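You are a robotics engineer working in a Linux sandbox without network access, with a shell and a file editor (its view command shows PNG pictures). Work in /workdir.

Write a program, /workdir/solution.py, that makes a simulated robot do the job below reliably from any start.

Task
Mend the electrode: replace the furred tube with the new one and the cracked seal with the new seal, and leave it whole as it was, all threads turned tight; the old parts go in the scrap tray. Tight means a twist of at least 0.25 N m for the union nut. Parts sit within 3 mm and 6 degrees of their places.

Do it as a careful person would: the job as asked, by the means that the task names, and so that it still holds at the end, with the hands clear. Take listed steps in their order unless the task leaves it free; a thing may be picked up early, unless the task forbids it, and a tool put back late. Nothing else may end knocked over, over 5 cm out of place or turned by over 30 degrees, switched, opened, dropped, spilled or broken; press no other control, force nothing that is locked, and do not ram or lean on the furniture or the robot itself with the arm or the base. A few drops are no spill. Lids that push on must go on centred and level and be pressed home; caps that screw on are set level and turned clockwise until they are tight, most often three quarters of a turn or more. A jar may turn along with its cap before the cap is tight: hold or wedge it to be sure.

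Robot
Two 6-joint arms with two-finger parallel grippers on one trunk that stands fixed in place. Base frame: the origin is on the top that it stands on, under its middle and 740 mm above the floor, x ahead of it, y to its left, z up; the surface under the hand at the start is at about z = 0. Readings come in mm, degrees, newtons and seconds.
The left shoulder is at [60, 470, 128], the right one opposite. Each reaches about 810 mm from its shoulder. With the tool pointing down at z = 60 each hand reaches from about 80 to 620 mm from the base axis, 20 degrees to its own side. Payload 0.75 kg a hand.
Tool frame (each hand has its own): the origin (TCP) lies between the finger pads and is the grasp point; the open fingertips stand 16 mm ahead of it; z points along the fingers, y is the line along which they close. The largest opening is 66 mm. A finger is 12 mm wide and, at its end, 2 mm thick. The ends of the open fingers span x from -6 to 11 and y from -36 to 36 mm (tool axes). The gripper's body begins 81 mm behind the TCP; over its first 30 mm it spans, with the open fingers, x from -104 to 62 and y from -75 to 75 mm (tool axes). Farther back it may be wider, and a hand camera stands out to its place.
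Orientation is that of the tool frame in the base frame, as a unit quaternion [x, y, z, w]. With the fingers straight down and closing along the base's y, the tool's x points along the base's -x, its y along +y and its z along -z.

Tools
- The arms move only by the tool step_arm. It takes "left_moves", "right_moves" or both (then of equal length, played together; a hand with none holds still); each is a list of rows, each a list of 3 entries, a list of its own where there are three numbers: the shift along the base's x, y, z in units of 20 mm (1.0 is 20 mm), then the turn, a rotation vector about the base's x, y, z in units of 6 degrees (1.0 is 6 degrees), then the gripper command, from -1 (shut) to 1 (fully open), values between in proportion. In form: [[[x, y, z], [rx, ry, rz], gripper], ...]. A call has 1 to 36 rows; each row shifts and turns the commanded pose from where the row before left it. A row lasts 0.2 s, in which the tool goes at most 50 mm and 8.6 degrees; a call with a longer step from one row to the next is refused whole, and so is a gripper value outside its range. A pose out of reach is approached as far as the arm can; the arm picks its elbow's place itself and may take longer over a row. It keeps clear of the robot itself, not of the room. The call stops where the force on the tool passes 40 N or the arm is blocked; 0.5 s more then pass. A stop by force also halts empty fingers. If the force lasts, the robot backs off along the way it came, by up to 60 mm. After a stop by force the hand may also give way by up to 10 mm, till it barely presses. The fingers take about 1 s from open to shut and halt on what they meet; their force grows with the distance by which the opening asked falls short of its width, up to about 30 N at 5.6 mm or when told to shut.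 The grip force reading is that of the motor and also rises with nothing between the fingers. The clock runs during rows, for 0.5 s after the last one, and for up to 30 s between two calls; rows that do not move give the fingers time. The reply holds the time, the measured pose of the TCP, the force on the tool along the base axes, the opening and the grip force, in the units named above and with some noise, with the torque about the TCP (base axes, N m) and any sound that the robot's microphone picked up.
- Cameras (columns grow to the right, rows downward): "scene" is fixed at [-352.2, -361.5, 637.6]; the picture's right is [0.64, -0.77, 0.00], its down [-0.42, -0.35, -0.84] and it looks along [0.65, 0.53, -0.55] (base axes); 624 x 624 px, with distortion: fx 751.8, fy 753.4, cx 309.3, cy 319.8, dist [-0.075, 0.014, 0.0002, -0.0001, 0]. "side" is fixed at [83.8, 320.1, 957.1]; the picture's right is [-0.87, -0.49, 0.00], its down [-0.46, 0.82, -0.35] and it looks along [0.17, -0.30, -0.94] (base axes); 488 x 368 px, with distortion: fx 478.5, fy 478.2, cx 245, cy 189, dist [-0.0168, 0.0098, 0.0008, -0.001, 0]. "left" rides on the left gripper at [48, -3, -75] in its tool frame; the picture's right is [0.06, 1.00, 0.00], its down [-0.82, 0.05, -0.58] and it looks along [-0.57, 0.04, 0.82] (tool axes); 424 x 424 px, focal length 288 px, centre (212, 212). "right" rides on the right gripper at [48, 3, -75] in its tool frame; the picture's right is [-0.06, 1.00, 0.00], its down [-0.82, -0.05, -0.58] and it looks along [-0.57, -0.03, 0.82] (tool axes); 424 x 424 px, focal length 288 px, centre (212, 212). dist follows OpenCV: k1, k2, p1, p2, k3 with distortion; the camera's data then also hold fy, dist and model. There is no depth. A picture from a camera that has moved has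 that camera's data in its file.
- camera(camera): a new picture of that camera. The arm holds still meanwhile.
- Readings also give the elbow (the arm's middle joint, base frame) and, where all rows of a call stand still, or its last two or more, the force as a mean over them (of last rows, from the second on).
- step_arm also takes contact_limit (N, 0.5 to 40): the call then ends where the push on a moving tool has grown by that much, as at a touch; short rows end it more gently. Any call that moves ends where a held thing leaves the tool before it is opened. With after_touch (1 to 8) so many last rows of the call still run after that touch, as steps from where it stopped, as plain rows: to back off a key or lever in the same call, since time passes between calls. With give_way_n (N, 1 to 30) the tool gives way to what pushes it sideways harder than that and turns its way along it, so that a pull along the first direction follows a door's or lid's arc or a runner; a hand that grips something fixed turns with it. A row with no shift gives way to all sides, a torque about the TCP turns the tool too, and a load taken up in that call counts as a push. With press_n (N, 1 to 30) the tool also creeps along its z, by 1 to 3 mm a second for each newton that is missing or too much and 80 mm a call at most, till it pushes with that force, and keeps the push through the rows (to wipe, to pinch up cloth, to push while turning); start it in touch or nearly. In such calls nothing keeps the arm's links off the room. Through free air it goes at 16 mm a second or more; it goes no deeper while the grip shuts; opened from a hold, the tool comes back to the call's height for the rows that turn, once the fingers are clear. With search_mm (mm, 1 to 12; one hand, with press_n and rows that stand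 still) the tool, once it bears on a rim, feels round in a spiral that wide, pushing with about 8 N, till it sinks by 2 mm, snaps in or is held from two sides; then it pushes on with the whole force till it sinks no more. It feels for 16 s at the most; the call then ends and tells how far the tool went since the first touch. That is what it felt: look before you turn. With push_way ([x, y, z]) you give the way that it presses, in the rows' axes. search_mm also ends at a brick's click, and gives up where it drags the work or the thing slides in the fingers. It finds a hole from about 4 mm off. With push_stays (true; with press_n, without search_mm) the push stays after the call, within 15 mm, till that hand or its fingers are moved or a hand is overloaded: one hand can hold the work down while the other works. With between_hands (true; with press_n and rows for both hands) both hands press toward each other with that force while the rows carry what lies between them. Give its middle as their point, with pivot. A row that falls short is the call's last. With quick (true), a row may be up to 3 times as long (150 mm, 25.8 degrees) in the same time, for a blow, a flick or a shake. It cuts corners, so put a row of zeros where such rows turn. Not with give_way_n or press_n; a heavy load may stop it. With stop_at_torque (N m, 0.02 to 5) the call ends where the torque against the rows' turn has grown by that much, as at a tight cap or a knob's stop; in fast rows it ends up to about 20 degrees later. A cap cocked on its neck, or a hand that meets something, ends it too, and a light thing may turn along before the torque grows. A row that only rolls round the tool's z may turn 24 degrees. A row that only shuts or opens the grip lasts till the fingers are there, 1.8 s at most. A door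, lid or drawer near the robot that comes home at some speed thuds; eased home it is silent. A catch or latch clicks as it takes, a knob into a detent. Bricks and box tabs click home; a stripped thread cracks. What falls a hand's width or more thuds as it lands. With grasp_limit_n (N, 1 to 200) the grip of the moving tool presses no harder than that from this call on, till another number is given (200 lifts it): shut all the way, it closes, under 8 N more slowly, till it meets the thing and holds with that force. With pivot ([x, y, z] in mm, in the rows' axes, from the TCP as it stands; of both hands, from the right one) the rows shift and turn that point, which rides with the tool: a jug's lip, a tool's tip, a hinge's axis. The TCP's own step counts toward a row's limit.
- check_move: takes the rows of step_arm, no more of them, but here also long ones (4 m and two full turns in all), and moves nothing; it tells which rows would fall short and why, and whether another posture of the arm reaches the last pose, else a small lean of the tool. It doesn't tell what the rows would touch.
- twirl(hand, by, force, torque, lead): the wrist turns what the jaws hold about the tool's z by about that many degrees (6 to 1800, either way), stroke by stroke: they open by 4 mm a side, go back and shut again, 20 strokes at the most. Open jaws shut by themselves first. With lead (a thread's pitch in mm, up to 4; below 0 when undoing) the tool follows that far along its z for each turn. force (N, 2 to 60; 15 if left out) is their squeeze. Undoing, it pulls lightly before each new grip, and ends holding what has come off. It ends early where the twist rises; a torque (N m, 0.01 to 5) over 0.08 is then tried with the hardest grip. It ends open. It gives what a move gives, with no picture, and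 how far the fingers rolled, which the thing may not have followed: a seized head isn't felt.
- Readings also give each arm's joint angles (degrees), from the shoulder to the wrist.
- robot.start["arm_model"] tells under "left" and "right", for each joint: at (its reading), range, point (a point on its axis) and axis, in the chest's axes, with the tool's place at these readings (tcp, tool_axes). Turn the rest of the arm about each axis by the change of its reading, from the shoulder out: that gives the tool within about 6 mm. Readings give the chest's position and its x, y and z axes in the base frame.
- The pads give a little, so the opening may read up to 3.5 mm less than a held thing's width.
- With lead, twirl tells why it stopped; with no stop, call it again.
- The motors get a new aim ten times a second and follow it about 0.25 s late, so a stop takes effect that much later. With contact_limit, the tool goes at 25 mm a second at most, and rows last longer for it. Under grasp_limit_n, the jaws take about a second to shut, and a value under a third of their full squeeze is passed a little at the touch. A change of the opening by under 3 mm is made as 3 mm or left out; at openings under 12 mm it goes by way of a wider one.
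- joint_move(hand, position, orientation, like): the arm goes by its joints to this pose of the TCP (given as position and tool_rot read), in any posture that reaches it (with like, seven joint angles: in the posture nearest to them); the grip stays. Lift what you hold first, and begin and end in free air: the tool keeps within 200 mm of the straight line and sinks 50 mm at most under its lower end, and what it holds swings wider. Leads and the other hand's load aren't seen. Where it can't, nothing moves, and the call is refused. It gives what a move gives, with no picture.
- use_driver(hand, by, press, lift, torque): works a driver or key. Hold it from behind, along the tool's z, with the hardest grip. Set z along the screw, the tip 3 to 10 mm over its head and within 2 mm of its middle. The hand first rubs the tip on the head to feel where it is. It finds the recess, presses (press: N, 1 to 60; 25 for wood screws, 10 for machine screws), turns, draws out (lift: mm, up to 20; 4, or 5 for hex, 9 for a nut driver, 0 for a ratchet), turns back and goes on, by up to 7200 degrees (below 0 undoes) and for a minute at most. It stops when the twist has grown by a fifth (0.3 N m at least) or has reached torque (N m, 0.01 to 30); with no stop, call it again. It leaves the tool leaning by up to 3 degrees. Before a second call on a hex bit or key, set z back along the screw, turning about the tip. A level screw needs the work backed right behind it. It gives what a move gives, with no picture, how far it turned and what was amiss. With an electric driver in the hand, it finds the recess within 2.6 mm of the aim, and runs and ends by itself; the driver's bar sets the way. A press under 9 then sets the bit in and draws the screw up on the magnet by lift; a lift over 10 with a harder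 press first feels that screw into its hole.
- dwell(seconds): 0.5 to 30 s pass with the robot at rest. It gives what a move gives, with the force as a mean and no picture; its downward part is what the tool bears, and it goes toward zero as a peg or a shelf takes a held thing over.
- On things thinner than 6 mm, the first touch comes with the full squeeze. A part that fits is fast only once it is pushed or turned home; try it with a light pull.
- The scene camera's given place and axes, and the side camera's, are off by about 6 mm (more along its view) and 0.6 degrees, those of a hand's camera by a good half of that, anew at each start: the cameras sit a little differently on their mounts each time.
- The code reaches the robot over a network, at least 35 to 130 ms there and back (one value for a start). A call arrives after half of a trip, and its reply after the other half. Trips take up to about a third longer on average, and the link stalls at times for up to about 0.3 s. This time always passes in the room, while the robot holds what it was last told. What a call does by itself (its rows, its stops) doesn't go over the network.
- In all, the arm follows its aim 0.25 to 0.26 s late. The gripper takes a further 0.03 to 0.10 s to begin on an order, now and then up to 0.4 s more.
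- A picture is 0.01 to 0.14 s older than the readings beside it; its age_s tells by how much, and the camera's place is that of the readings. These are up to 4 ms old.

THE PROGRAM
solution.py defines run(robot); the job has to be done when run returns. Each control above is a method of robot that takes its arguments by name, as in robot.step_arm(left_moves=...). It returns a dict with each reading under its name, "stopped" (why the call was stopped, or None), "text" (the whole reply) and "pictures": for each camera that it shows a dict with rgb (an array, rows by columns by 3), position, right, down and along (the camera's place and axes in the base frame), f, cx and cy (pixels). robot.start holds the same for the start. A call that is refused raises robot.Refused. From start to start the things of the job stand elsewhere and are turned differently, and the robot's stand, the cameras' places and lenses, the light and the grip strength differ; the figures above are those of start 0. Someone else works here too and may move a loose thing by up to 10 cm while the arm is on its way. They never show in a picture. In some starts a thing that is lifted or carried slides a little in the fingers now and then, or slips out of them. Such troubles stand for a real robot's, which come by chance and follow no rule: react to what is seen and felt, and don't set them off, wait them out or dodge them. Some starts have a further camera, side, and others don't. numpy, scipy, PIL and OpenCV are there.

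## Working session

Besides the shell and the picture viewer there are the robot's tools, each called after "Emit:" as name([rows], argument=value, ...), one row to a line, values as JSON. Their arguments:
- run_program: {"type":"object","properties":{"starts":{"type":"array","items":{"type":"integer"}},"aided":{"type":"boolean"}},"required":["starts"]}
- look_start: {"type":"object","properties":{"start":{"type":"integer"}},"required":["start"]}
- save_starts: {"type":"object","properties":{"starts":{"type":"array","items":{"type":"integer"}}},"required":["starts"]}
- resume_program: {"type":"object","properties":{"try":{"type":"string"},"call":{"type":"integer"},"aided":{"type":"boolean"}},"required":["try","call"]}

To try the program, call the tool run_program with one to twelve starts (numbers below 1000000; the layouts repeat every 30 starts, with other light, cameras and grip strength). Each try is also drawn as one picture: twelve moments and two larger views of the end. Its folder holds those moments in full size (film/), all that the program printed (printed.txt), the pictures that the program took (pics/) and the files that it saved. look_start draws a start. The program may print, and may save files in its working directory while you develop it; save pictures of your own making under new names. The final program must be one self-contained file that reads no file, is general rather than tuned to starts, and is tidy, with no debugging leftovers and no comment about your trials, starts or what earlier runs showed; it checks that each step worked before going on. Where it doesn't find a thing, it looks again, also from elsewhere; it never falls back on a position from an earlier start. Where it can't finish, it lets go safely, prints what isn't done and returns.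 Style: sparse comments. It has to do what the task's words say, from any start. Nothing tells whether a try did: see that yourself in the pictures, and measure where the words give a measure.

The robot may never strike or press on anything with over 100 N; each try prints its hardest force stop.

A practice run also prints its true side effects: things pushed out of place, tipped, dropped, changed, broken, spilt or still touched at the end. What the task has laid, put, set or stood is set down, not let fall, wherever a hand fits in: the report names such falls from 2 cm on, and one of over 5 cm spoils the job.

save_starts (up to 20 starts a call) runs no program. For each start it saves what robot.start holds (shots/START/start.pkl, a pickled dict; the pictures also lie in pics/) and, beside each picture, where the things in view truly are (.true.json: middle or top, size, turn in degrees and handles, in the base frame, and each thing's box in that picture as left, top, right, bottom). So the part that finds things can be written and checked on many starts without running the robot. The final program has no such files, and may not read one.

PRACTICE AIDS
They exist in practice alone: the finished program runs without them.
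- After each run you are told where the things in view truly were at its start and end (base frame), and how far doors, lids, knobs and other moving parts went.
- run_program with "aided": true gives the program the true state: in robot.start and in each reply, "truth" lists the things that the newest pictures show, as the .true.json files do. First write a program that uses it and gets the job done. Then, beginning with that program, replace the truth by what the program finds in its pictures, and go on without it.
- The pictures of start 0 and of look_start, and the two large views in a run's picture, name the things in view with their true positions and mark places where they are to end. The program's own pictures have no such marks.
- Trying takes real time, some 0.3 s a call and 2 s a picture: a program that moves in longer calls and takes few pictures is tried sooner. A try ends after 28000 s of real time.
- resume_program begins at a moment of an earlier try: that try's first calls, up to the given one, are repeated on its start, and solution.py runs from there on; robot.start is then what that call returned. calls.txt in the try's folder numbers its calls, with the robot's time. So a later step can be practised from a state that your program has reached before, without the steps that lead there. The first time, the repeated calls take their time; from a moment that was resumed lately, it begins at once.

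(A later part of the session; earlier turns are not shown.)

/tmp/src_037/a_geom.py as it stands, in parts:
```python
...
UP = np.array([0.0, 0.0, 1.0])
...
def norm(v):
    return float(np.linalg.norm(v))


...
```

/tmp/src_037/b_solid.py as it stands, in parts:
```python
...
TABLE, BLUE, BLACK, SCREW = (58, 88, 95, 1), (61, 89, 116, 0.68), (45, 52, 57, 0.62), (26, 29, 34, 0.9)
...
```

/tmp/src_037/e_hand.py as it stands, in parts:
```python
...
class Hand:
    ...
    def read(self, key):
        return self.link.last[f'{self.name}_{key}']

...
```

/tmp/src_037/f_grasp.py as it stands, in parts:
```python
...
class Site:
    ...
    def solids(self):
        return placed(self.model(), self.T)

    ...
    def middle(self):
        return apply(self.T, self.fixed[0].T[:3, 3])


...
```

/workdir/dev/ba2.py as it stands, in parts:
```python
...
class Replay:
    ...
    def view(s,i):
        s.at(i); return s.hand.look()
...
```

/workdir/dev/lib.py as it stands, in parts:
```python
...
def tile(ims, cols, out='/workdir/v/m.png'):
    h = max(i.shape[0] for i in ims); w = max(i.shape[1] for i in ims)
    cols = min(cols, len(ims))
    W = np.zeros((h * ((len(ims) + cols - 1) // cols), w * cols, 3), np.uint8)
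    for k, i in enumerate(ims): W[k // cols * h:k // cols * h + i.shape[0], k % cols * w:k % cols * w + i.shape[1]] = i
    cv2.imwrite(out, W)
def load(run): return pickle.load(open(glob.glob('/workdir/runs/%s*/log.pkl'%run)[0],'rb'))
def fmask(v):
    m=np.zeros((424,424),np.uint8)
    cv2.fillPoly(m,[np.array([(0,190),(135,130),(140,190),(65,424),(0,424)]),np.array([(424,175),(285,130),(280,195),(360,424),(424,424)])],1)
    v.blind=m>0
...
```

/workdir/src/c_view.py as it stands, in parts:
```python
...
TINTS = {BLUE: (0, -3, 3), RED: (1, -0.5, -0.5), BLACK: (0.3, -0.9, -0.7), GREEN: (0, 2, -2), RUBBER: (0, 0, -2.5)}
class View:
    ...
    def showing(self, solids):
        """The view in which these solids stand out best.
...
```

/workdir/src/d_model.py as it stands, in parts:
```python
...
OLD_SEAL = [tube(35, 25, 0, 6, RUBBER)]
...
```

Emit:
run_program(starts=[31,32,33,34,35,36,37,54], aided=true)

```text
start 31: the program ran to its end; ended at 235 s after 170 calls; force stops 0; side effects: none; picture: runs/043_start31/film.png
truly, at the start (base frame, mm): new tube middle [140.0, -12.0, 49.0], turned -90.0 degrees; new seal middle [147.0, -51.0, 14.0], turned -93.0 degrees; electrode shank middle [160.0, 150.0, 113.0], turned -90.0 degrees; spatter guard middle [160.0, 150.0, 122.0], turned -90.0 degrees; union nut middle [160.0, 150.0, 91.0], turned -90.0 degrees; electrode tip middle [160.0, 150.0, 162.0], turned -90.0 degrees; scrap tray top [270.0, -50.0, 4.0], turned -90.0 degrees; leaflet middle [483.0, 190.0, 133.0], turned -89.0 degrees; electrode holder middle [160.0, 150.0, 43.0], turned -90.0 degrees
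truly, at the end (base frame, mm): new tube middle [140.0, -12.0, 49.0], turned -90.0 degrees; new seal middle [147.0, -51.0, 14.0], turned -93.0 degrees; electrode shank middle [250.0, 382.0, 53.0], turned -43.0 degrees; spatter guard middle [250.0, 381.0, 62.0], turned 110.0 degrees; union nut middle [250.0, 381.0, 31.0], turned 111.0 degrees; electrode tip middle [250.0, 382.0, 102.0], turned -43.0 degrees; furred tube middle [276.0, -51.0, 9.0], turned 20.0 degrees; cracked seal middle [244.0, -79.0, 7.0], turned -32.0 degrees; scrap tray top [268.0, -56.0, 4.0], turned -91.0 degrees; electrode holder middle [160.0, 150.0, 43.0], turned -90.0 degrees; leaflet middle [483.0, 190.0, 133.0], turned -89.0 degrees; scrap tray middle [268.0, -56.0, 13.0], turned -91.0 degrees
[]

start 32: the program ran to its end; ended at 218 s after 152 calls; force stops 0; side effects: none; picture: runs/043_start32/film.png
truly, at the start (base frame, mm): new tube middle [290.0, -12.0, 49.0], turned -90.0 degrees; new seal middle [290.0, -60.0, 17.0], turned -90.0 degrees; electrode shank middle [310.0, 150.0, 113.0], turned -90.0 degrees; spatter guard middle [310.0, 150.0, 122.0], turned -90.0 degrees; union nut middle [310.0, 150.0, 91.0], turned -90.0 degrees; electrode tip middle [310.0, 150.0, 162.0], turned -90.0 degrees; scrap tray top [420.0, -50.0, 4.0], turned -90.0 degrees; electrode holder middle [310.0, 150.0, 43.0], turned -90.0 degrees; leaflet middle [562.0, 279.0, 133.0], turned -96.0 degrees; scrap tray middle [420.0, -50.0, 13.0], turned -90.0 degrees
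truly, at the end (base frame, mm): new tube middle [290.0, -12.0, 49.0], turned -90.0 degrees; new seal middle [290.0, -60.0, 17.0], turned -90.0 degrees; electrode shank middle [401.0, 382.0, 53.0], turned -51.0 degrees; spatter guard middle [401.0, 381.0, 62.0], turned 98.0 degrees; union nut middle [401.0, 381.0, 31.0], turned 98.0 degrees; electrode tip middle [401.0, 382.0, 102.0], turned -51.0 degrees; furred tube middle [441.0, -51.0, 9.0], turned -161.0 degrees; cracked seal middle [390.0, -51.0, 7.0], turned -124.0 degrees; scrap tray top [423.0, -54.0, 4.0], turned -90.0 degrees; electrode holder middle [310.0, 150.0, 43.0], turned -89.0 degrees; leaflet middle [562.0, 279.0, 133.0], turned -96.0 degrees
[]

start 33: the program ran to its end; ended at 236 s after 163 calls; force stops 0; side effects: none; picture: runs/043_start33/film.png
truly, at the start (base frame, mm): new tube middle [140.0, -112.0, 49.0], turned -90.0 degrees; new seal middle [140.0, -162.0, 17.0], turned -90.0 degrees; electrode shank middle [160.0, 50.0, 113.0], turned -90.0 degrees; spatter guard middle [160.0, 50.0, 122.0], turned -90.0 degrees; union nut middle [160.0, 50.0, 91.0], turned -90.0 degrees; electrode tip middle [160.0, 50.0, 162.0], turned -90.0 degrees; scrap tray top [270.0, -150.0, 4.0], turned -90.0 degrees; electrode holder middle [160.0, 50.0, 43.0], turned -90.0 degrees; scrap tray middle [270.0, -150.0, 13.0], turned -90.0 degrees; leaflet middle [491.0, 120.0, 133.0], turned -101.0 degrees
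truly, at the end (base frame, mm): new tube middle [140.0, -112.0, 49.0], turned -90.0 degrees; new seal middle [140.0, -162.0, 17.0], turned -90.0 degrees; electrode shank middle [250.0, 283.0, 53.0], turned -57.0 degrees; spatter guard middle [250.0, 283.0, 62.0], turned 85.0 degrees; union nut middle [250.0, 282.0, 31.0], turned 88.0 degrees; electrode tip middle [250.0, 283.0, 102.0], turned -57.0 degrees; furred tube middle [251.0, -144.0, 8.0], turned -21.0 degrees; cracked seal middle [282.0, -152.0, 7.0], turned -85.0 degrees; scrap tray top [273.0, -141.0, 4.0], turned -90.0 degrees; scrap tray middle [273.0, -141.0, 13.0], turned -90.0 degrees; leaflet middle [491.0, 120.0, 133.0], turned -101.0 degrees; electrode holder middle [160.0, 50.0, 43.0], turned -90.0 degrees
[]

start 34: the program ran to its end; ended at 248 s after 179 calls; force stops 0; side effects: none; picture: runs/043_start34/film.png
truly, at the start (base frame, mm): new tube middle [190.0, -112.0, 49.0], turned -90.0 degrees; new seal middle [190.0, -162.0, 17.0], turned -90.0 degrees; electrode shank middle [210.0, 50.0, 113.0], turned -90.0 degrees; spatter guard middle [210.0, 50.0, 122.0], turned -90.0 degrees; union nut middle [210.0, 50.0, 91.0], turned -90.0 degrees; electrode tip middle [210.0, 50.0, 162.0], turned -90.0 degrees; scrap tray top [320.0, -150.0, 4.0], turned -90.0 degrees; electrode holder middle [210.0, 50.0, 43.0], turned -90.0 degrees; scrap tray middle [320.0, -150.0, 13.0], turned -90.0 degrees; leaflet middle [524.0, 75.0, 133.0], turned -98.0 degrees
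truly, at the end (base frame, mm): new tube middle [190.0, -112.0, 49.0], turned -90.0 degrees; new seal middle [190.0, -162.0, 17.0], turned -90.0 degrees; electrode shank middle [300.0, 282.0, 53.0], turned -58.0 degrees; spatter guard middle [300.0, 283.0, 62.0], turned 83.0 degrees; union nut middle [301.0, 282.0, 31.0], turned 87.0 degrees; electrode tip middle [300.0, 282.0, 102.0], turned -58.0 degrees; furred tube middle [335.0, -149.0, 9.0], turned -20.0 degrees; cracked seal middle [305.0, -133.0, 7.0], turned -133.0 degrees; scrap tray top [322.0, -147.0, 4.0], turned -90.0 degrees; scrap tray middle [322.0, -147.0, 13.0], turned -90.0 degrees; electrode holder middle [210.0, 50.0, 43.0], turned -90.0 degrees; leaflet middle [524.0, 75.0, 133.0], turned -98.0 degrees
[]

start 35: the program ran to its end; ended at 238 s after 164 calls; force stops 0; side effects: none; picture: runs/043_start35/film.png
truly, at the start (base frame, mm): new tube middle [240.0, -12.0, 49.0], turned -90.0 degrees; new seal middle [240.0, -62.0, 17.0], turned -90.0 degrees; electrode shank middle [260.0, 150.0, 113.0], turned -90.0 degrees; spatter guard middle [260.0, 150.0, 122.0], turned -90.0 degrees; union nut middle [260.0, 150.0, 91.0], turned -90.0 degrees; electrode tip middle [260.0, 150.0, 162.0], turned -90.0 degrees; scrap tray top [351.0, 21.0, 4.0], turned -87.0 degrees; electrode holder middle [260.0, 150.0, 43.0], turned -90.0 degrees; leaflet middle [560.0, 118.0, 133.0], turned -92.0 degrees
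truly, at the end (base frame, mm): new tube middle [240.0, -12.0, 49.0], turned -90.0 degrees; new seal middle [240.0, -62.0, 17.0], turned -90.0 degrees; electrode shank middle [350.0, 382.0, 53.0], turned -48.0 degrees; spatter guard middle [351.0, 383.0, 62.0], turned 96.0 degrees; union nut middle [351.0, 382.0, 31.0], turned 96.0 degrees; electrode tip middle [350.0, 382.0, 102.0], turned -48.0 degrees; furred tube middle [372.0, 23.0, 9.0], turned 172.0 degrees; cracked seal middle [333.0, 14.0, 7.0], turned -121.0 degrees; scrap tray top [352.0, 18.0, 4.0], turned -87.0 degrees; electrode holder middle [260.0, 150.0, 43.0], turned -90.0 degrees; leaflet middle [560.0, 118.0, 133.0], turned -92.0 degrees
[]

start 36: the program ran to its end; ended at 254 s after 181 calls; force stops 0; side effects: none; picture: runs/043_start36/film.png
truly, at the start (base frame, mm): new tube middle [90.0, -62.0, 49.0], turned -90.0 degrees; new seal middle [90.0, -112.0, 17.0], turned -90.0 degrees; electrode shank middle [110.0, 100.0, 113.0], turned -90.0 degrees; spatter guard middle [110.0, 100.0, 122.0], turned -90.0 degrees; union nut middle [110.0, 100.0, 91.0], turned -90.0 degrees; electrode tip middle [110.0, 100.0, 162.0], turned -90.0 degrees; scrap tray top [220.0, -100.0, 4.0], turned -90.0 degrees; electrode holder middle [110.0, 100.0, 43.0], turned -90.0 degrees; leaflet middle [462.0, 26.0, 133.0], turned -87.0 degrees; scrap tray middle [220.0, -100.0, 13.0], turned -90.0 degrees
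truly, at the end (base frame, mm): new tube middle [90.0, -62.0, 49.0], turned -90.0 degrees; new seal middle [90.0, -112.0, 17.0], turned -90.0 degrees; electrode shank middle [201.0, 331.0, 53.0], turned -54.0 degrees; spatter guard middle [200.0, 331.0, 62.0], turned 100.0 degrees; union nut middle [200.0, 331.0, 31.0], turned 101.0 degrees; electrode tip middle [201.0, 331.0, 102.0], turned -54.0 degrees; furred tube middle [227.0, -101.0, 9.0], turned 17.0 degrees; cracked seal middle [193.0, -111.0, 7.0], turned 52.0 degrees; scrap tray top [216.0, -105.0, 4.0], turned -90.0 degrees; scrap tray middle [216.0, -105.0, 13.0], turned -90.0 degrees; electrode holder middle [110.0, 100.0, 43.0], turned -90.0 degrees; leaflet middle [462.0, 26.0, 133.0], turned -87.0 degrees
[]

start 37: the program ran to its end; ended at 267 s after 180 calls; force stops 0; side effects: none; picture: runs/043_start37/film.png
truly, at the start (base frame, mm): new tube middle [240.0, -112.0, 49.0], turned -90.0 degrees; new seal middle [240.0, -162.0, 17.0], turned -90.0 degrees; electrode shank middle [260.0, 50.0, 113.0], turned -90.0 degrees; spatter guard middle [260.0, 50.0, 122.0], turned -90.0 degrees; union nut middle [260.0, 50.0, 91.0], turned -90.0 degrees; electrode tip middle [260.0, 50.0, 162.0], turned -90.0 degrees; scrap tray top [370.0, -150.0, 4.0], turned -90.0 degrees; electrode holder middle [260.0, 50.0, 43.0], turned -90.0 degrees; scrap tray middle [370.0, -150.0, 13.0], turned -90.0 degrees; leaflet middle [600.0, 12.0, 133.0], turned -82.0 degrees
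truly, at the end (base frame, mm): new tube middle [240.0, -112.0, 49.0], turned -90.0 degrees; new seal middle [240.0, -162.0, 17.0], turned -90.0 degrees; electrode shank middle [350.0, 281.0, 53.0], turned -58.0 degrees; spatter guard middle [350.0, 282.0, 62.0], turned 94.0 degrees; union nut middle [351.0, 282.0, 31.0], turned 96.0 degrees; electrode tip middle [350.0, 281.0, 102.0], turned -58.0 degrees; furred tube middle [354.0, -148.0, 9.0], turned -22.0 degrees; cracked seal middle [380.0, -168.0, 7.0], turned 16.0 degrees; scrap tray top [373.0, -147.0, 4.0], turned -90.0 degrees; scrap tray middle [373.0, -147.0, 13.0], turned -90.0 degrees; electrode holder middle [260.0, 50.0, 43.0], turned -90.0 degrees
[]

start 54: the program ran to its end; ended at 245 s after 168 calls; force stops 0; side effects: el seal old was dropped, not set down; picture: runs/043_start54/film.png
truly, at the start (base frame, mm): new tube middle [140.0, -162.0, 49.0], turned -90.0 degrees; new seal middle [140.0, -212.0, 17.0], turned -90.0 degrees; electrode shank middle [160.0, 0.0, 113.0], turned -90.0 degrees; spatter guard middle [160.0, 0.0, 122.0], turned -90.0 degrees; union nut middle [160.0, 0.0, 91.0], turned -90.0 degrees; electrode tip middle [160.0, 0.0, 162.0], turned -90.0 degrees; scrap tray top [152.0, -301.0, 4.0], turned 180.0 degrees; scrap tray middle [152.0, -301.0, 13.0], turned 180.0 degrees
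truly, at the end (base frame, mm): new tube middle [140.0, -162.0, 49.0], turned -90.0 degrees; new seal middle [140.0, -212.0, 17.0], turned -90.0 degrees; electrode shank middle [251.0, 232.0, 53.0], turned -63.0 degrees; spatter guard middle [251.0, 232.0, 62.0], turned 82.0 degrees; union nut middle [251.0, 232.0, 31.0], turned 83.0 degrees; electrode tip middle [251.0, 232.0, 102.0], turned -63.0 degrees; furred tube middle [144.0, -280.0, 9.0], turned -102.0 degrees; cracked seal middle [139.0, -125.0, 7.0], turned 80.0 degrees; scrap tray top [158.0, -302.0, 4.0], turned 180.0 degrees; scrap tray middle [158.0, -302.0, 13.0], turned 180.0 degrees; leaflet middle [494.0, 56.0, 133.0], turned -88.0 degrees; electrode holder middle [160.0, 0.0, 43.0], turned -89.0 degrees
Stopped a place is out of reach
[]
```

```bash
cd /workdir; cp /tmp/final_037.py solution.py; for d in runs/043_*; do echo "--- $d"; grep -v '^ ' $d/notes.txt | sed -n '/DROPPED/,$p' | grep -v -E 'sight|stays|litter|MOVED|HEARD' | cut -c1-135 | head -30; done
```

```text
--- runs/043_start31
131 DROPPED [241.99, -4.6, 187.72] seal[226, 122, 3] t0
131 RETRY the held thing left the tool tube[140, -12, 49] t0 seal[147, -51, 14] t19 shank[250, 382, 53] t0 guard[250, 381, 62] t0 nut[2
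138 spot cracked seal 0.28 51.22 [-3.73, 13.85, 80.83] 11.17 tube[140, -12, 49] t0 seal[147, -51, 14] t19 nut[250, 381, 31] t0
141 hunt 0.55 [221.49, 121.37, 0.0] seal[226, 122, 3] t0
141 RETRY the cracked seal is not where it was tube[140, -12, 49] t0 seal[147, -51, 14] t19 shank[250, 382, 53] t0 guard[250, 381, 62] 
146 spot cracked seal 0.97 163.71 [66.62, -28.38, -1.24] 2.03 tube[140, -12, 49] t0 seal[147, -51, 14] t19 nut[250, 381, 31] t0
146 spot cracked seal 0.96 164.79 [66.33, -28.08, -0.0] 1.8 tube[140, -12, 49] t0 seal[147, -51, 14] t19 nut[250, 381, 31] t0
146 rests [66.33, -28.08, 0.0] 0.0 [227.82, 127.3, 0.0] seal[226, 122, 3] t0
146 heading 30 0 72.23 5
149 spot cracked seal 0.59 107.99 [70.08, -28.12, -0.82] 1.5 tube[140, -12, 49] t0 seal[147, -51, 14] t19 nut[250, 381, 31] t0
149 close [3.76, -0.05, -0.82]
153 took cracked seal 34.0 5.7 [-0.71, 0.66, -0.79, -0.24, 0.01, -0.0] tube[140, -12, 49] t0 seal[147, -51, 14] t19 nut[250, 381, 31] t
157 tray 0.8 [274.17, -49.35, 0.0] tray[271, -55, 13] t0
162 laid 34.0 [20.0, 24.0, 4.0] -85.39 -70.46 [253.98, -73.35, 5.48] tray[271, -55, 12] t0 tube[278, -51, 9] t90 seal[247, -78, 7] t0
169 tray 0.81 [270.59, -49.52, 0.0] tray[268, -56, 13] t0
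169 ===== stand_back 232.9
--- runs/043_start32
141 DROPPED [404.53, -48.31, 26.24] seal[390, -51, 7] t0
141 RETRY the held thing left the tool tube[290, -12, 49] t0 seal[290, -60, 17] t0 shank[401, 382, 53] t0 guard[401, 381, 62] t0 nut[40
151 tray 0.79 [425.14, -56.81, 0.0] tray[423, -54, 13] t0
151 ===== stand_back 216.2
--- runs/043_start33
130 DROPPED [171.58, 62.25, 129.86] seal[160, 50, 85] t0
130 RETRY the held thing left the tool tube[140, -112, 49] t0 seal[140, -162, 17] t0 shank[250, 283, 53] t0 guard[250, 283, 62] t0 nut[
138 spot cracked seal 0.53 96.0 [0.33, 0.03, 82.86] 2.42 tube[140, -112, 49] t0 seal[140, -162, 17] t0 nut[250, 282, 31] t0
140 spot cracked seal 0.59 109.22 [0.62, 1.1, 81.82] 1.64 tube[140, -112, 49] t0 seal[140, -162, 17] t0 nut[250, 282, 31] t0
140 close [0.3, 1.08, -1.05]
147 took cracked seal 34.9 9.3 [-0.14, -0.13, -0.06, -0.08, -0.14, 0.54] tube[140, -112, 49] t0 seal[140, -162, 17] t0 nut[250, 282, 31
151 tray 0.59 [282.91, -132.41, 0.0] tray[273, -141, 13] t0
156 laid 33.8 [10.0, -12.0, 4.0] 83.84 54.48 [293.34, -142.97, 6.17] tray[273, -141, 13] t0 tube[251, -144, 8] t90 seal[282, -153, 10] 
162 tray 0.77 [282.63, -131.41, 0.0] tray[273, -141, 13] t0
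162 ===== stand_back 234.3
--- runs/043_start34
142 DROPPED [231.73, -36.94, 167.31] seal[212, -45, 3] t180
142 RETRY the held thing left the tool tube[190, -112, 49] t0 seal[190, -162, 17] t0 shank[300, 282, 53] t0 guard[300, 283, 62] t0 nut[
149 spot cracked seal 0.27 50.28 [-1.41, -5.95, 79.77] 8.76 tube[190, -112, 49] t0 seal[190, -162, 17] t0 nut[301, 282, 31] t0
152 hunt 0.91 [215.54, -31.47, 0.0] seal[212, -45, 3] t180
152 RETRY the cracked seal is not where it was tube[190, -112, 49] t0 seal[190, -162, 17] t0 shank[300, 282, 53] t0 guard[300, 283, 62]
157 spot cracked seal 0.96 81.0 [1.57, -95.63, 0.37] 3.02 tube[190, -112, 49] t0 seal[190, -162, 17] t0 nut[301, 282, 31] t0
157 spot cracked seal 0.95 83.0 [1.64, -95.62, 0.0] 3.5 tube[190, -112, 49] t0 seal[190, -162, 17] t0 nut[301, 282, 31] t0
157 rests [1.64, -95.62, 0.0] 0.0 [213.17, -53.09, 0.0] seal[212, -45, 3] t180
157 heading 0 0 80.0 0
160 spot cracked seal 0.65 118.33 [1.47, -95.37, -0.32] 2.53 tube[190, -112, 49] t0 seal[190, -162, 17] t0 nut[301, 282, 31] t0
160 close [-0.17, 0.26, -0.32]
163 took cracked seal 34.3 6.4 [0.43, -0.45, 0.29, 0.46, -0.18, 0.19] tube[190, -112, 49] t0 seal[190, -162, 17] t0 nut[301, 282, 31] t
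167 tray 0.66 [326.01, -153.75, 0.0] tray[322, -147, 13] t0
172 laid 34.3 [20.0, -12.0, 4.0] 97.96 53.52 [306.12, -141.23, 3.6] tray[322, -147, 13] t0 tube[335, -149, 9] t90 seal[305, -133, 8] t1
178 tray 0.78 [325.55, -153.66, 0.0] tray[322, -147, 13] t0
178 ===== stand_back 245.5
--- runs/043_start35
134 DROPPED [263.13, 141.16, 158.64] seal[260, 147, 87] t7
134 RETRY the held thing left the tool tube[240, -12, 49] t0 seal[240, -62, 17] t0 shank[350, 382, 53] t0 guard[351, 383, 62] t0 nut[35
141 spot cracked seal 0.67 119.53 [0.93, -3.83, 81.99] 2.88 tube[240, -12, 49] t0 seal[240, -62, 17] t0 nut[351, 382, 31] t0
143 spot cracked seal 0.63 114.35 [1.1, -4.29, 82.0] 4.5 tube[240, -12, 49] t0 seal[240, -62, 17] t0 nut[351, 382, 31] t0
143 close [0.18, -0.46, 0.02]
147 took cracked seal 34.1 6.3 [-0.37, 0.71, 0.81, 0.39, 0.13, -0.67] tube[240, -12, 49] t0 seal[240, -62, 17] t0 nut[351, 382, 31] t0
151 tray 0.76 [353.22, 22.46, 0.0] tray[353, 18, 13] t0
156 laid 34.1 [-20.0, -12.0, 4.0] -88.6 -59.46 [333.48, 9.12, 3.25] tray[353, 18, 13] t0 tube[372, 22, 9] t90 seal[333, 14, 9] t5
163 tray 0.82 [353.73, 21.18, -0.0] tray[352, 18, 13] t0
163 ===== stand_back 235.7
--- runs/043_start36
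133 DROPPED [194.32, -51.43, 186.42] seal[201, 96, 3] t180
133 RETRY the held thing left the tool tube[90, -62, 49] t0 seal[90, -112, 17] t0 shank[201, 331, 53] t0 guard[200, 331, 62] t0 nut[200
140 spot cracked seal 0.19 34.69 [-1.25, -5.28, 82.56] 2.45 tube[90, -62, 49] t0 seal[90, -112, 17] t0 nut[200, 331, 31] t0
143 hunt 0.93 [193.58, 99.56, 0.0] seal[201, 96, 3] t180
143 RETRY the cracked seal is not where it was tube[90, -62, 49] t0 seal[90, -112, 17] t0 shank[201, 331, 53] t0 guard[200, 331, 62] t0
148 spot cracked seal 0.83 146.58 [91.67, -4.56, -2.39] 0.21 tube[90, -62, 49] t0 seal[90, -112, 17] t0 nut[200, 331, 31] t0
148 spot cracked seal 0.8 142.7 [91.02, -3.47, -0.01] 0.97 tube[90, -62, 49] t0 seal[90, -112, 17] t0 nut[200, 331, 31] t0
148 rests [91.02, -3.47, 0.0] 0.0 [202.6, 98.09, 0.0] seal[201, 96, 3] t180
148 heading 0 1 71.03 14
151 spot cracked seal 0.72 135.45 [94.49, -6.41, -1.8] 0.62 tube[90, -62, 49] t0 seal[90, -112, 17] t0 nut[200, 331, 31] t0
151 close [3.47, -2.94, -1.8]
164 took cracked seal 34.1 7.0 [0.33, -0.84, -1.38, 1.34, 0.02, -0.18] tube[90, -62, 49] t0 seal[90, -112, 17] t0 nut[200, 331, 31] t0
168 tray 0.79 [221.16, -102.38, 0.0] tray[221, -104, 13] t0
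173 laid 34.1 [-20.0, -12.0, 4.0] -91.12 -76.38 [200.73, -113.19, 2.69] tray[219, -105, 12] t0 tube[229, -101, 9] t90 seal[196, -112, 7
180 tray 0.83 [215.61, -102.12, 0.0] tray[216, -105, 13] t0
180 ===== stand_back 251.4
--- runs/043_start37
141 DROPPED [308.82, -206.23, 210.54] seal[245, -237, 3] t0
141 RETRY the held thing left the tool tube[240, -112, 49] t0 seal[240, -162, 17] t0 shank[350, 281, 53] t0 guard[350, 282, 62] t0 nut[
148 spot cracked seal 0.29 53.97 [-1.78, -6.59, 79.37] 8.18 tube[240, -112, 49] t0 seal[240, -162, 17] t0 nut[351, 282, 31] t0
151 hunt 0.89 [243.3, -238.4, 0.0] seal[245, -237, 3] t0
151 RETRY the cracked seal is not where it was tube[240, -112, 49] t0 seal[240, -162, 17] t0 shank[350, 281, 53] t0 guard[350, 282, 62]
156 first stand 0.96 229.0 [2.46, 4.22, 0.0]
158 spot cracked seal 0.95 148.0 [5.72, -124.67, -0.1] 2.07 tube[240, -112, 49] t0 seal[240, -162, 17] t0 nut[351, 282, 31] t0
158 spot cracked seal 0.96 148.74 [5.7, -124.67, -0.0] 2.01 tube[240, -112, 49] t0 seal[240, -162, 17] t0 nut[351, 282, 31] t0
158 rests [5.7, -124.67, 0.0] 0.0 [248.45, -230.99, 0.0] seal[245, -237, 3] t0
158 heading 0 0 80.0 0
161 spot cracked seal 0.72 128.62 [5.54, -124.76, -1.16] 3.08 tube[240, -112, 49] t0 seal[240, -162, 17] t0 nut[351, 282, 31] t0
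161 close [-0.16, -0.08, -1.16]
164 took cracked seal 34.0 9.3 [-0.17, -0.09, -0.3, -0.05, 0.11, -0.01] tube[240, -112, 49] t0 seal[240, -162, 17] t0 nut[351, 282, 31]
168 tray 0.75 [372.61, -137.5, 0.0] tray[373, -147, 13] t0
173 laid 34.0 [10.0, -24.0, 4.0] 88.74 44.05 [382.33, -161.7, 3.55] tray[373, -147, 13] t0 tube[354, -148, 9] t90 seal[380, -168, 8] t0
179 tray 0.8 [373.0, -137.38, 0.0] tray[373, -147, 13] t0
179 ===== stand_back 265.0
--- runs/043_start54
139 DROPPED [137.9, -154.28, 175.71] seal[139, -125, 7] t166
139 RETRY the held thing left the tool tube[140, -162, 49] t0 seal[140, -212, 17] t0 shank[251, 232, 53] t0 guard[251, 232, 62] t0 nut[
146 spot cracked seal 0.23 36.67 [-5.43, 1.46, 82.57] 4.35 tube[140, -162, 49] t0 seal[140, -212, 17] t0 nut[251, 232, 31] t0
149 hunt 0.61 [-244.86, 102.8, 0.0] seal[139, -125, 7] t166
149 RETRY the cracked seal is not where it was tube[140, -162, 49] t0 seal[140, -212, 17] t0 shank[251, 232, 53] t0 guard[251, 232, 62]
153 RETRY a place is out of reach tube[140, -162, 49] t0 seal[140, -212, 17] t0 shank[251, 232, 53] t0 guard[251, 232, 62] t0 nut[251, 
158 RETRY a place is out of reach tube[140, -162, 49] t0 seal[140, -212, 17] t0 shank[251, 232, 53] t0 guard[251, 232, 62] t0 nut[251, 
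163 RETRY a place is out of reach tube[140, -162, 49] t0 seal[140, -212, 17] t0 shank[251, 232, 53] t0 guard[251, 232, 62] t0 nut[251, 
```

```bash
cd /workdir/dev; python - <<'E'
from lib import *
log=load('043_start54')
ims=[]
for i,(n,kw,r) in enumerate(log):
    if n=='camera' and i>=139:
        print(i,kw)
        im=r['pictures'][kw['camera']]['rgb'][...,::-1]
        ims.append(cv2.resize(im,None,fx=1.0,fy=1.0))
tile(ims,3)
E
```

```text
146 {'camera': 'right'}
148 {'camera': 'scene'}
149 {'camera': 'side'}
```

View /workdir/v/m.png

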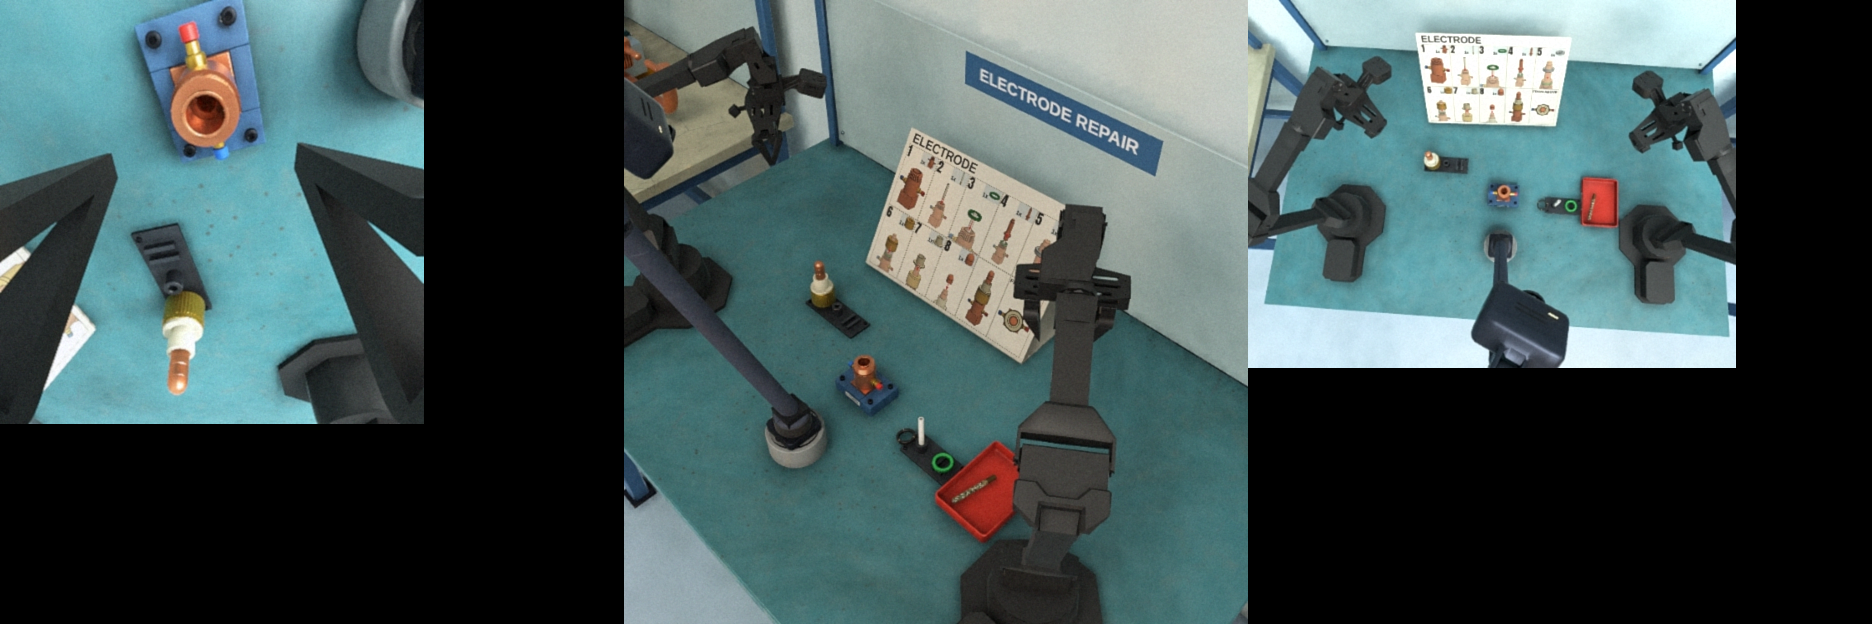

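```bash
cd /workdir/dev; cat > t_dark.py <<'E'
from lib import *
def scoremap(view,solids,middle,radius):
    x, y = np.meshgrid(*[np.arange(-radius, radius + 1, 2.0)] * 2)
    places = np.dstack([x + middle[0], y + middle[1], 0 * x + middle[2]])
    off = np.abs(2 * np.hypot(*np.mgrid[-15:16, -15:16]) - (solids[0].a + solids[0].b) / 2)
    kernel = (off < 3) / (off < 3).sum() - (off > 9) / (off > 9).sum()
    tones = view.showing(solids).tones(solids[0].colour, places + solids[0].h * UP)
    thin = cv2.morphologyEx(np.nan_to_num(tones, nan=9), cv2.MORPH_TOPHAT, np.ones((9, 9)))
    m=np.clip(thin * np.isfinite(tones), 0, 1)
    return places,m,cv2.filter2D(m, -1, kernel)
ims=[]
for run in sorted(glob.glob('/workdir/runs/043*')):
    log=load(os.path.basename(run)); tr=None
    for i,(n,kw,r) in enumerate(log):
        for t in r.get('truth',[]):
            if 'cracked' in t['name']: tr=np.array(t['centre'])
        if n=='camera' and (kw['camera'] in('scene','side') or i<12):
            v=View(r['pictures'][kw['camera']])
            if kw['camera'] in ('left','right'): fmask(v)
            P,m,S=scoremap(v,OLD_SEAL,np.array([300,0,0.]),440)
            ok=(P[...,0]>50)&(P[...,0]<560)&(np.hypot(P[...,0]-60,abs(P[...,1])-470)>130)
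            near=np.linalg.norm(P[...,:2]-tr[:2],axis=2)<25 if tr is not None and i>20 else ~ok&ok
            f=np.where(ok&~near,S,-1); k=np.unravel_index(f.argmax(),f.shape)
            print(run[-7:],i,kw['camera'],'true %.2f'%(S[near].max() if near.any() else -1),'false %.2f'%f.max(),P[k][:2])
            if i>20 and len(ims)<6 and run[-2:] in('31','54','37'): ims.append(cv2.cvtColor((m*255).astype(np.uint8),cv2.COLOR_GRAY2BGR))
tile(ims,3)
E
python t_dark.py
```

```text
start31 2 left true -1.00 false 0.41 [528. 294.]
start31 4 right true -1.00 false 0.38 [ 234. -112.]
start31 5 scene true -1.00 false 0.46 [138. -56.]
start31 6 side true -1.00 false 0.57 [256. 380.]
start31 8 left true -1.00 false 0.50 [230. 386.]
start31 11 left true -1.00 false 0.48 [248. 294.]
start31 140 scene true 0.55 false 0.50 [156. 150.]
start31 141 side true 0.45 false 0.56 [482. 440.]
start32 2 left true -1.00 false 0.34 [552.  56.]
start32 4 right true -1.00 false 0.27 [ 406. -104.]
start32 5 scene true -1.00 false 0.50 [290. -60.]
start32 6 side true -1.00 false 0.48 [404. 368.]
start32 8 left true -1.00 false 0.57 [410. 380.]
start32 11 left true -1.00 false 0.37 [402. 378.]
start33 2 left true -1.00 false 0.50 [248. 286.]
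start33 4 right true -1.00 false 0.45 [ 156. -152.]
start33 5 scene true -1.00 false 0.48 [ 134. -168.]
start33 6 side true -1.00 false 0.53 [186. 436.]
start33 8 left true -1.00 false 0.59 [248. 288.]
start33 11 left true -1.00 false 0.49 [250. 284.]
start34 2 left true -1.00 false 0.44 [318. 296.]
start34 4 right true -1.00 false 0.42 [ 184. -158.]
start34 5 scene true -1.00 false 0.63 [ 184. -166.]
start34 6 side true -1.00 false 0.62 [330. 368.]
start34 8 left true -1.00 false 0.57 [316. 286.]
start34 11 left true -1.00 false 0.46 [304. 200.]
start34 151 scene true 0.92 false 0.63 [ 184. -166.]
start34 152 side true 0.56 false 0.53 [ 208. -174.]
start35 2 left true -1.00 false 0.47 [376. 398.]
start35 4 right true -1.00 false 0.27 [550. -10.]
start35 5 scene true -1.00 false 0.44 [250.  -4.]
start35 6 side true -1.00 false 0.62 [456. 400.]
start35 8 left true -1.00 false 0.41 [364. 390.]
start35 11 left true -1.00 false 0.51 [364. 392.]
start36 2 left true -1.00 false 0.53 [140. 126.]
start36 4 right true -1.00 false 0.38 [ 178. -138.]
start36 5 scene true -1.00 false 0.57 [  76. -126.]
start36 6 side true -1.00 false 0.45 [ 104. -116.]
start36 9 left true -1.00 false 0.58 [198. 336.]
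start36 142 scene true 0.94 false 0.57 [  76. -126.]
start36 143 side true 0.48 false 0.44 [ 104. -116.]
start37 2 left true -1.00 false 0.56 [342. 276.]
start37 4 right true -1.00 false 0.40 [ 244. -156.]
start37 5 scene true -1.00 false 0.52 [ 238. -162.]
start37 6 side true -1.00 false 0.58 [ 404. -312.]
start37 8 left true -1.00 false 0.57 [344. 280.]
start37 11 left true -1.00 false 0.50 [348. 196.]
start37 150 scene true 0.89 false 0.51 [ 238. -162.]
start37 151 side true 0.46 false 0.58 [ 406. -324.]
start54 2 left true -1.00 false 0.66 [272. 238.]
start54 4 right true -1.00 false 0.53 [ 158. -222.]
start54 5 scene true -1.00 false 0.55 [ 138. -214.]
start54 6 side true -1.00 false 0.50 [ 348. -440.]
start54 8 left true -1.00 false 0.55 [260. 232.]
start54 11 left true -1.00 false 0.54 [262. 232.]
start54 148 scene true 0.61 false 0.52 [ 154. -220.]
start54 149 side true 0.20 false 0.48 [ 144. -228.]
```

View /workdir/v/m.png

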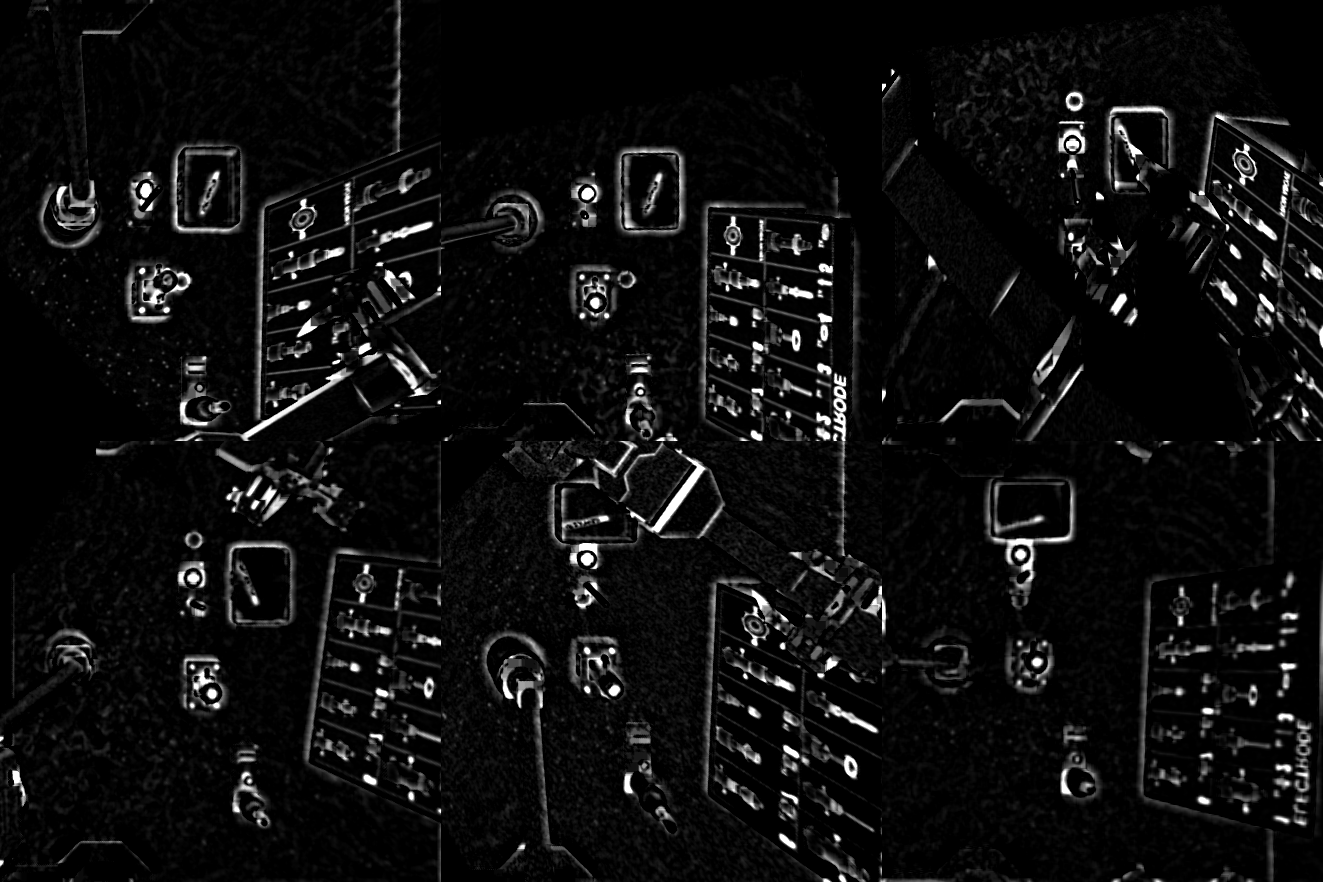

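```bash
cd /workdir/dev; python - <<'E'
s=open('t_dark.py').read()
s=s.replace("    return places,m,cv2.filter2D(m, -1, kernel)","""    t=np.nan_to_num(view.tones(TABLE,places))
    floor=np.clip(np.maximum(t/0.2-0.7,-t/0.3-1.3),0,1)
    r=2*np.hypot(*np.mgrid[-15:16, -15:16])
    ins=cv2.filter2D(floor,-1,(r<8)/(r<8).sum()); out=cv2.filter2D(floor,-1,((r>21)&(r<28))/((r>21)&(r<28)).sum())
    return places,floor,cv2.filter2D(m, -1, kernel)*np.sqrt(np.abs(ins*out))""")
s=s.replace("ims=[]","ims=[]; TINTS[TABLE]=(-1,1,0)")
open('t_dark.py','w').write(s)
E
python t_dark.py | awk '{k=$5>0; if(k||$7>0.3) print}'
```

```text
start31 2 left true -1.00 false 0.34 [168. 170.]
start31 6 side true -1.00 false 0.32 [164. -54.]
start31 140 scene true 0.42 false 0.30 [224.   4.]
start31 141 side true 0.44 false 0.33 [164. -54.]
start32 2 left true -1.00 false 0.33 [342. 182.]
start32 5 scene true -1.00 false 0.36 [ 380. -110.]
start33 2 left true -1.00 false 0.38 [172.  86.]
start33 5 scene true -1.00 false 0.40 [ 222. -216.]
start33 6 side true -1.00 false 0.42 [ 150. -176.]
start34 2 left true -1.00 false 0.32 [214. 104.]
start34 5 scene true -1.00 false 0.58 [ 184. -166.]
start34 6 side true -1.00 false 0.49 [ 208. -174.]
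start34 151 scene true 0.84 false 0.58 [ 184. -166.]
start34 152 side true 0.52 false 0.49 [ 208. -174.]
start35 6 side true -1.00 false 0.52 [246. -76.]
start36 2 left true -1.00 false 0.42 [142. 126.]
start36 4 right true -1.00 false 0.33 [ 178. -138.]
start36 5 scene true -1.00 false 0.50 [  78. -126.]
start36 6 side true -1.00 false 0.38 [ 104. -116.]
start36 142 scene true 0.85 false 0.51 [  78. -126.]
start36 143 side true 0.47 false 0.38 [ 100. -130.]
start37 2 left true -1.00 false 0.31 [226.  72.]
start37 5 scene true -1.00 false 0.33 [ 378. -132.]
start37 6 side true -1.00 false 0.36 [ 252. -180.]
start37 150 scene true 0.31 false 0.28 [ 246. -162.]
start37 151 side true 0.39 false 0.36 [ 252. -180.]
start54 4 right true -1.00 false 0.45 [198. -54.]
start54 5 scene true -1.00 false 0.46 [ 156. -218.]
start54 6 side true -1.00 false 0.42 [ 146. -228.]
start54 148 scene true 0.31 false 0.45 [ 156. -218.]
start54 149 side true 0.12 false 0.42 [ 146. -228.]
```

```bash
cd /workdir/dev; cat > t_dark2.py <<'E'
from lib import *
def maps(view,solids,middle,radius):
    x, y = np.meshgrid(*[np.arange(-radius, radius + 1, 2.0)] * 2)
    places = np.dstack([x + middle[0], y + middle[1], 0 * x + middle[2]])
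    off = np.abs(2 * np.hypot(*np.mgrid[-15:16, -15:16]) - (solids[0].a + solids[0].b) / 2)
    kernel = (off < 3) / (off < 3).sum() - (off > 9) / (off > 9).sum()
    tones = view.showing(solids).tones(solids[0].colour, places + solids[0].h * UP)
    thin = cv2.morphologyEx(np.nan_to_num(tones, nan=9), cv2.MORPH_TOPHAT, np.ones((9, 9)))
    m=np.clip(thin * np.isfinite(tones), 0, 1)
    return places,m,kernel,np.nan_to_num(tones)
for run in sorted(glob.glob('/workdir/runs/043*')):
    log=load(os.path.basename(run)); tr=None; ref={}
    for i,(n,kw,r) in enumerate(log):
        for t in r.get('truth',[]):
            if 'cracked' in t['name']: tr=np.array(t['centre'])
        if n=='camera' and kw['camera'] in('scene','side'):
            v=View(r['pictures'][kw['camera']])
            P,m,k,t=maps(v,OLD_SEAL,np.array([300,0,0.]),440)
            if i<20: ref[kw['camera']]=m,t; continue
            m0,t0=ref[kw['camera']]
            ok=(P[...,0]>50)&(P[...,0]<560)&(np.hypot(P[...,0]-60,abs(P[...,1])-470)>130)
            near=np.linalg.norm(P[...,:2]-tr[:2],axis=2)<25
            F=lambda a:cv2.filter2D(a.astype(np.float32),-1,k)
            out=[]
            for S in (F(m)-cv2.dilate(F(m0),np.ones((3,3))).clip(0), F(np.clip(m-m0,0,1)), F(np.clip(m-cv2.dilate(m0,np.ones((3,3))),0,1)),F(np.minimum(m,np.clip(t-t0,0,1)))):
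                f=np.where(ok&~near,S,-1); kk=np.unravel_index(f.argmax(),f.shape)
                out.append('%.2f/%.2f %s'%(S[near].max(),f.max(),P[kk][:2].astype(int)))
            print(run[-7:],i,kw['camera'],' | '.join(out))
E
python t_dark2.py; grep -l DISPLACED ../runs/*/notes.txt | tr '\n' ' '
```

```text
start31 140 scene 0.52/0.26 [280 -78] | 0.50/0.28 [174 130] | 0.42/0.26 [294 -76] | 0.59/0.27 [454 212]
start31 141 side 0.45/0.28 [258 344] | 0.48/0.35 [168 176] | 0.48/0.30 [170 174] | 0.48/0.37 [174 176]
start34 151 scene 0.92/0.31 [556 262] | 0.93/0.32 [356 256] | 0.91/0.33 [356 256] | 0.93/0.34 [356 256]
start34 152 side 0.55/0.40 [316 372] | 0.54/0.40 [318 374] | 0.53/0.30 [292 362] | 0.56/0.48 [318 374]
start36 142 scene 0.94/0.26 [ 224 -124] | 0.93/0.26 [ 224 -124] | 0.92/0.26 [ 224 -124] | 0.94/0.27 [ 224 -124]
start36 143 side 0.48/0.35 [140 126] | 0.48/0.28 [136 126] | 0.47/0.25 [138 126] | 0.48/0.39 [138 126]
start37 150 scene 0.89/0.37 [192 284] | 0.89/0.31 [ 360 -130] | 0.87/0.28 [ 362 -130] | 0.90/0.33 [324 158]
start37 151 side 0.46/0.33 [292  74] | 0.46/0.34 [ 402 -326] | 0.45/0.27 [280  76] | 0.47/0.37 [294  74]
start54 148 scene 0.49/0.38 [242 246] | 0.51/0.37 [242 246] | 0.44/0.33 [242 246] | 0.63/0.36 [ 306 -264]
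start54 149 side 0.18/0.36 [178  12] | 0.20/0.39 [178  10] | 0.19/0.36 [180   6] | 0.22/0.43 [178  12]
../runs/031_start133/notes.txt ../runs/031_start134/notes.txt ../runs/031_start135/notes.txt ../runs/031_start136/notes.txt ../runs/031_start137/notes.txt ../runs/031_start138/notes.txt ../runs/031_start139/notes.txt ../runs/031_start140/notes.txt ../runs/031_start141/notes.txt ../runs/031_start142/notes.txt ../runs/032_start134/notes.txt ../runs/032_start135/notes.txt ../runs/032_start138/notes.txt ../runs/032_start143/notes.txt ../runs/032_start144/notes.txt ../runs/032_start145/notes.txt ../runs/032_start146/notes.txt ../runs/032_start147/notes.txt ../runs/032_start148/notes.txt ../runs/032_start149/notes.txt ../runs/032_start150/notes.txt ../runs/033_start134/notes.txt ../runs/033_start135/notes.txt ../runs/033_start140/notes.txt ../runs/033_start146/notes.txt ../runs/033_start148/notes.txt ../runs/033_start151/notes.txt ../runs/033_start152/notes.txt ../runs/033_start153/notes.txt ../runs/033_start154/notes.txt ../runs/033_start155/notes.txt ../runs/033_start157/notes.txt 
```

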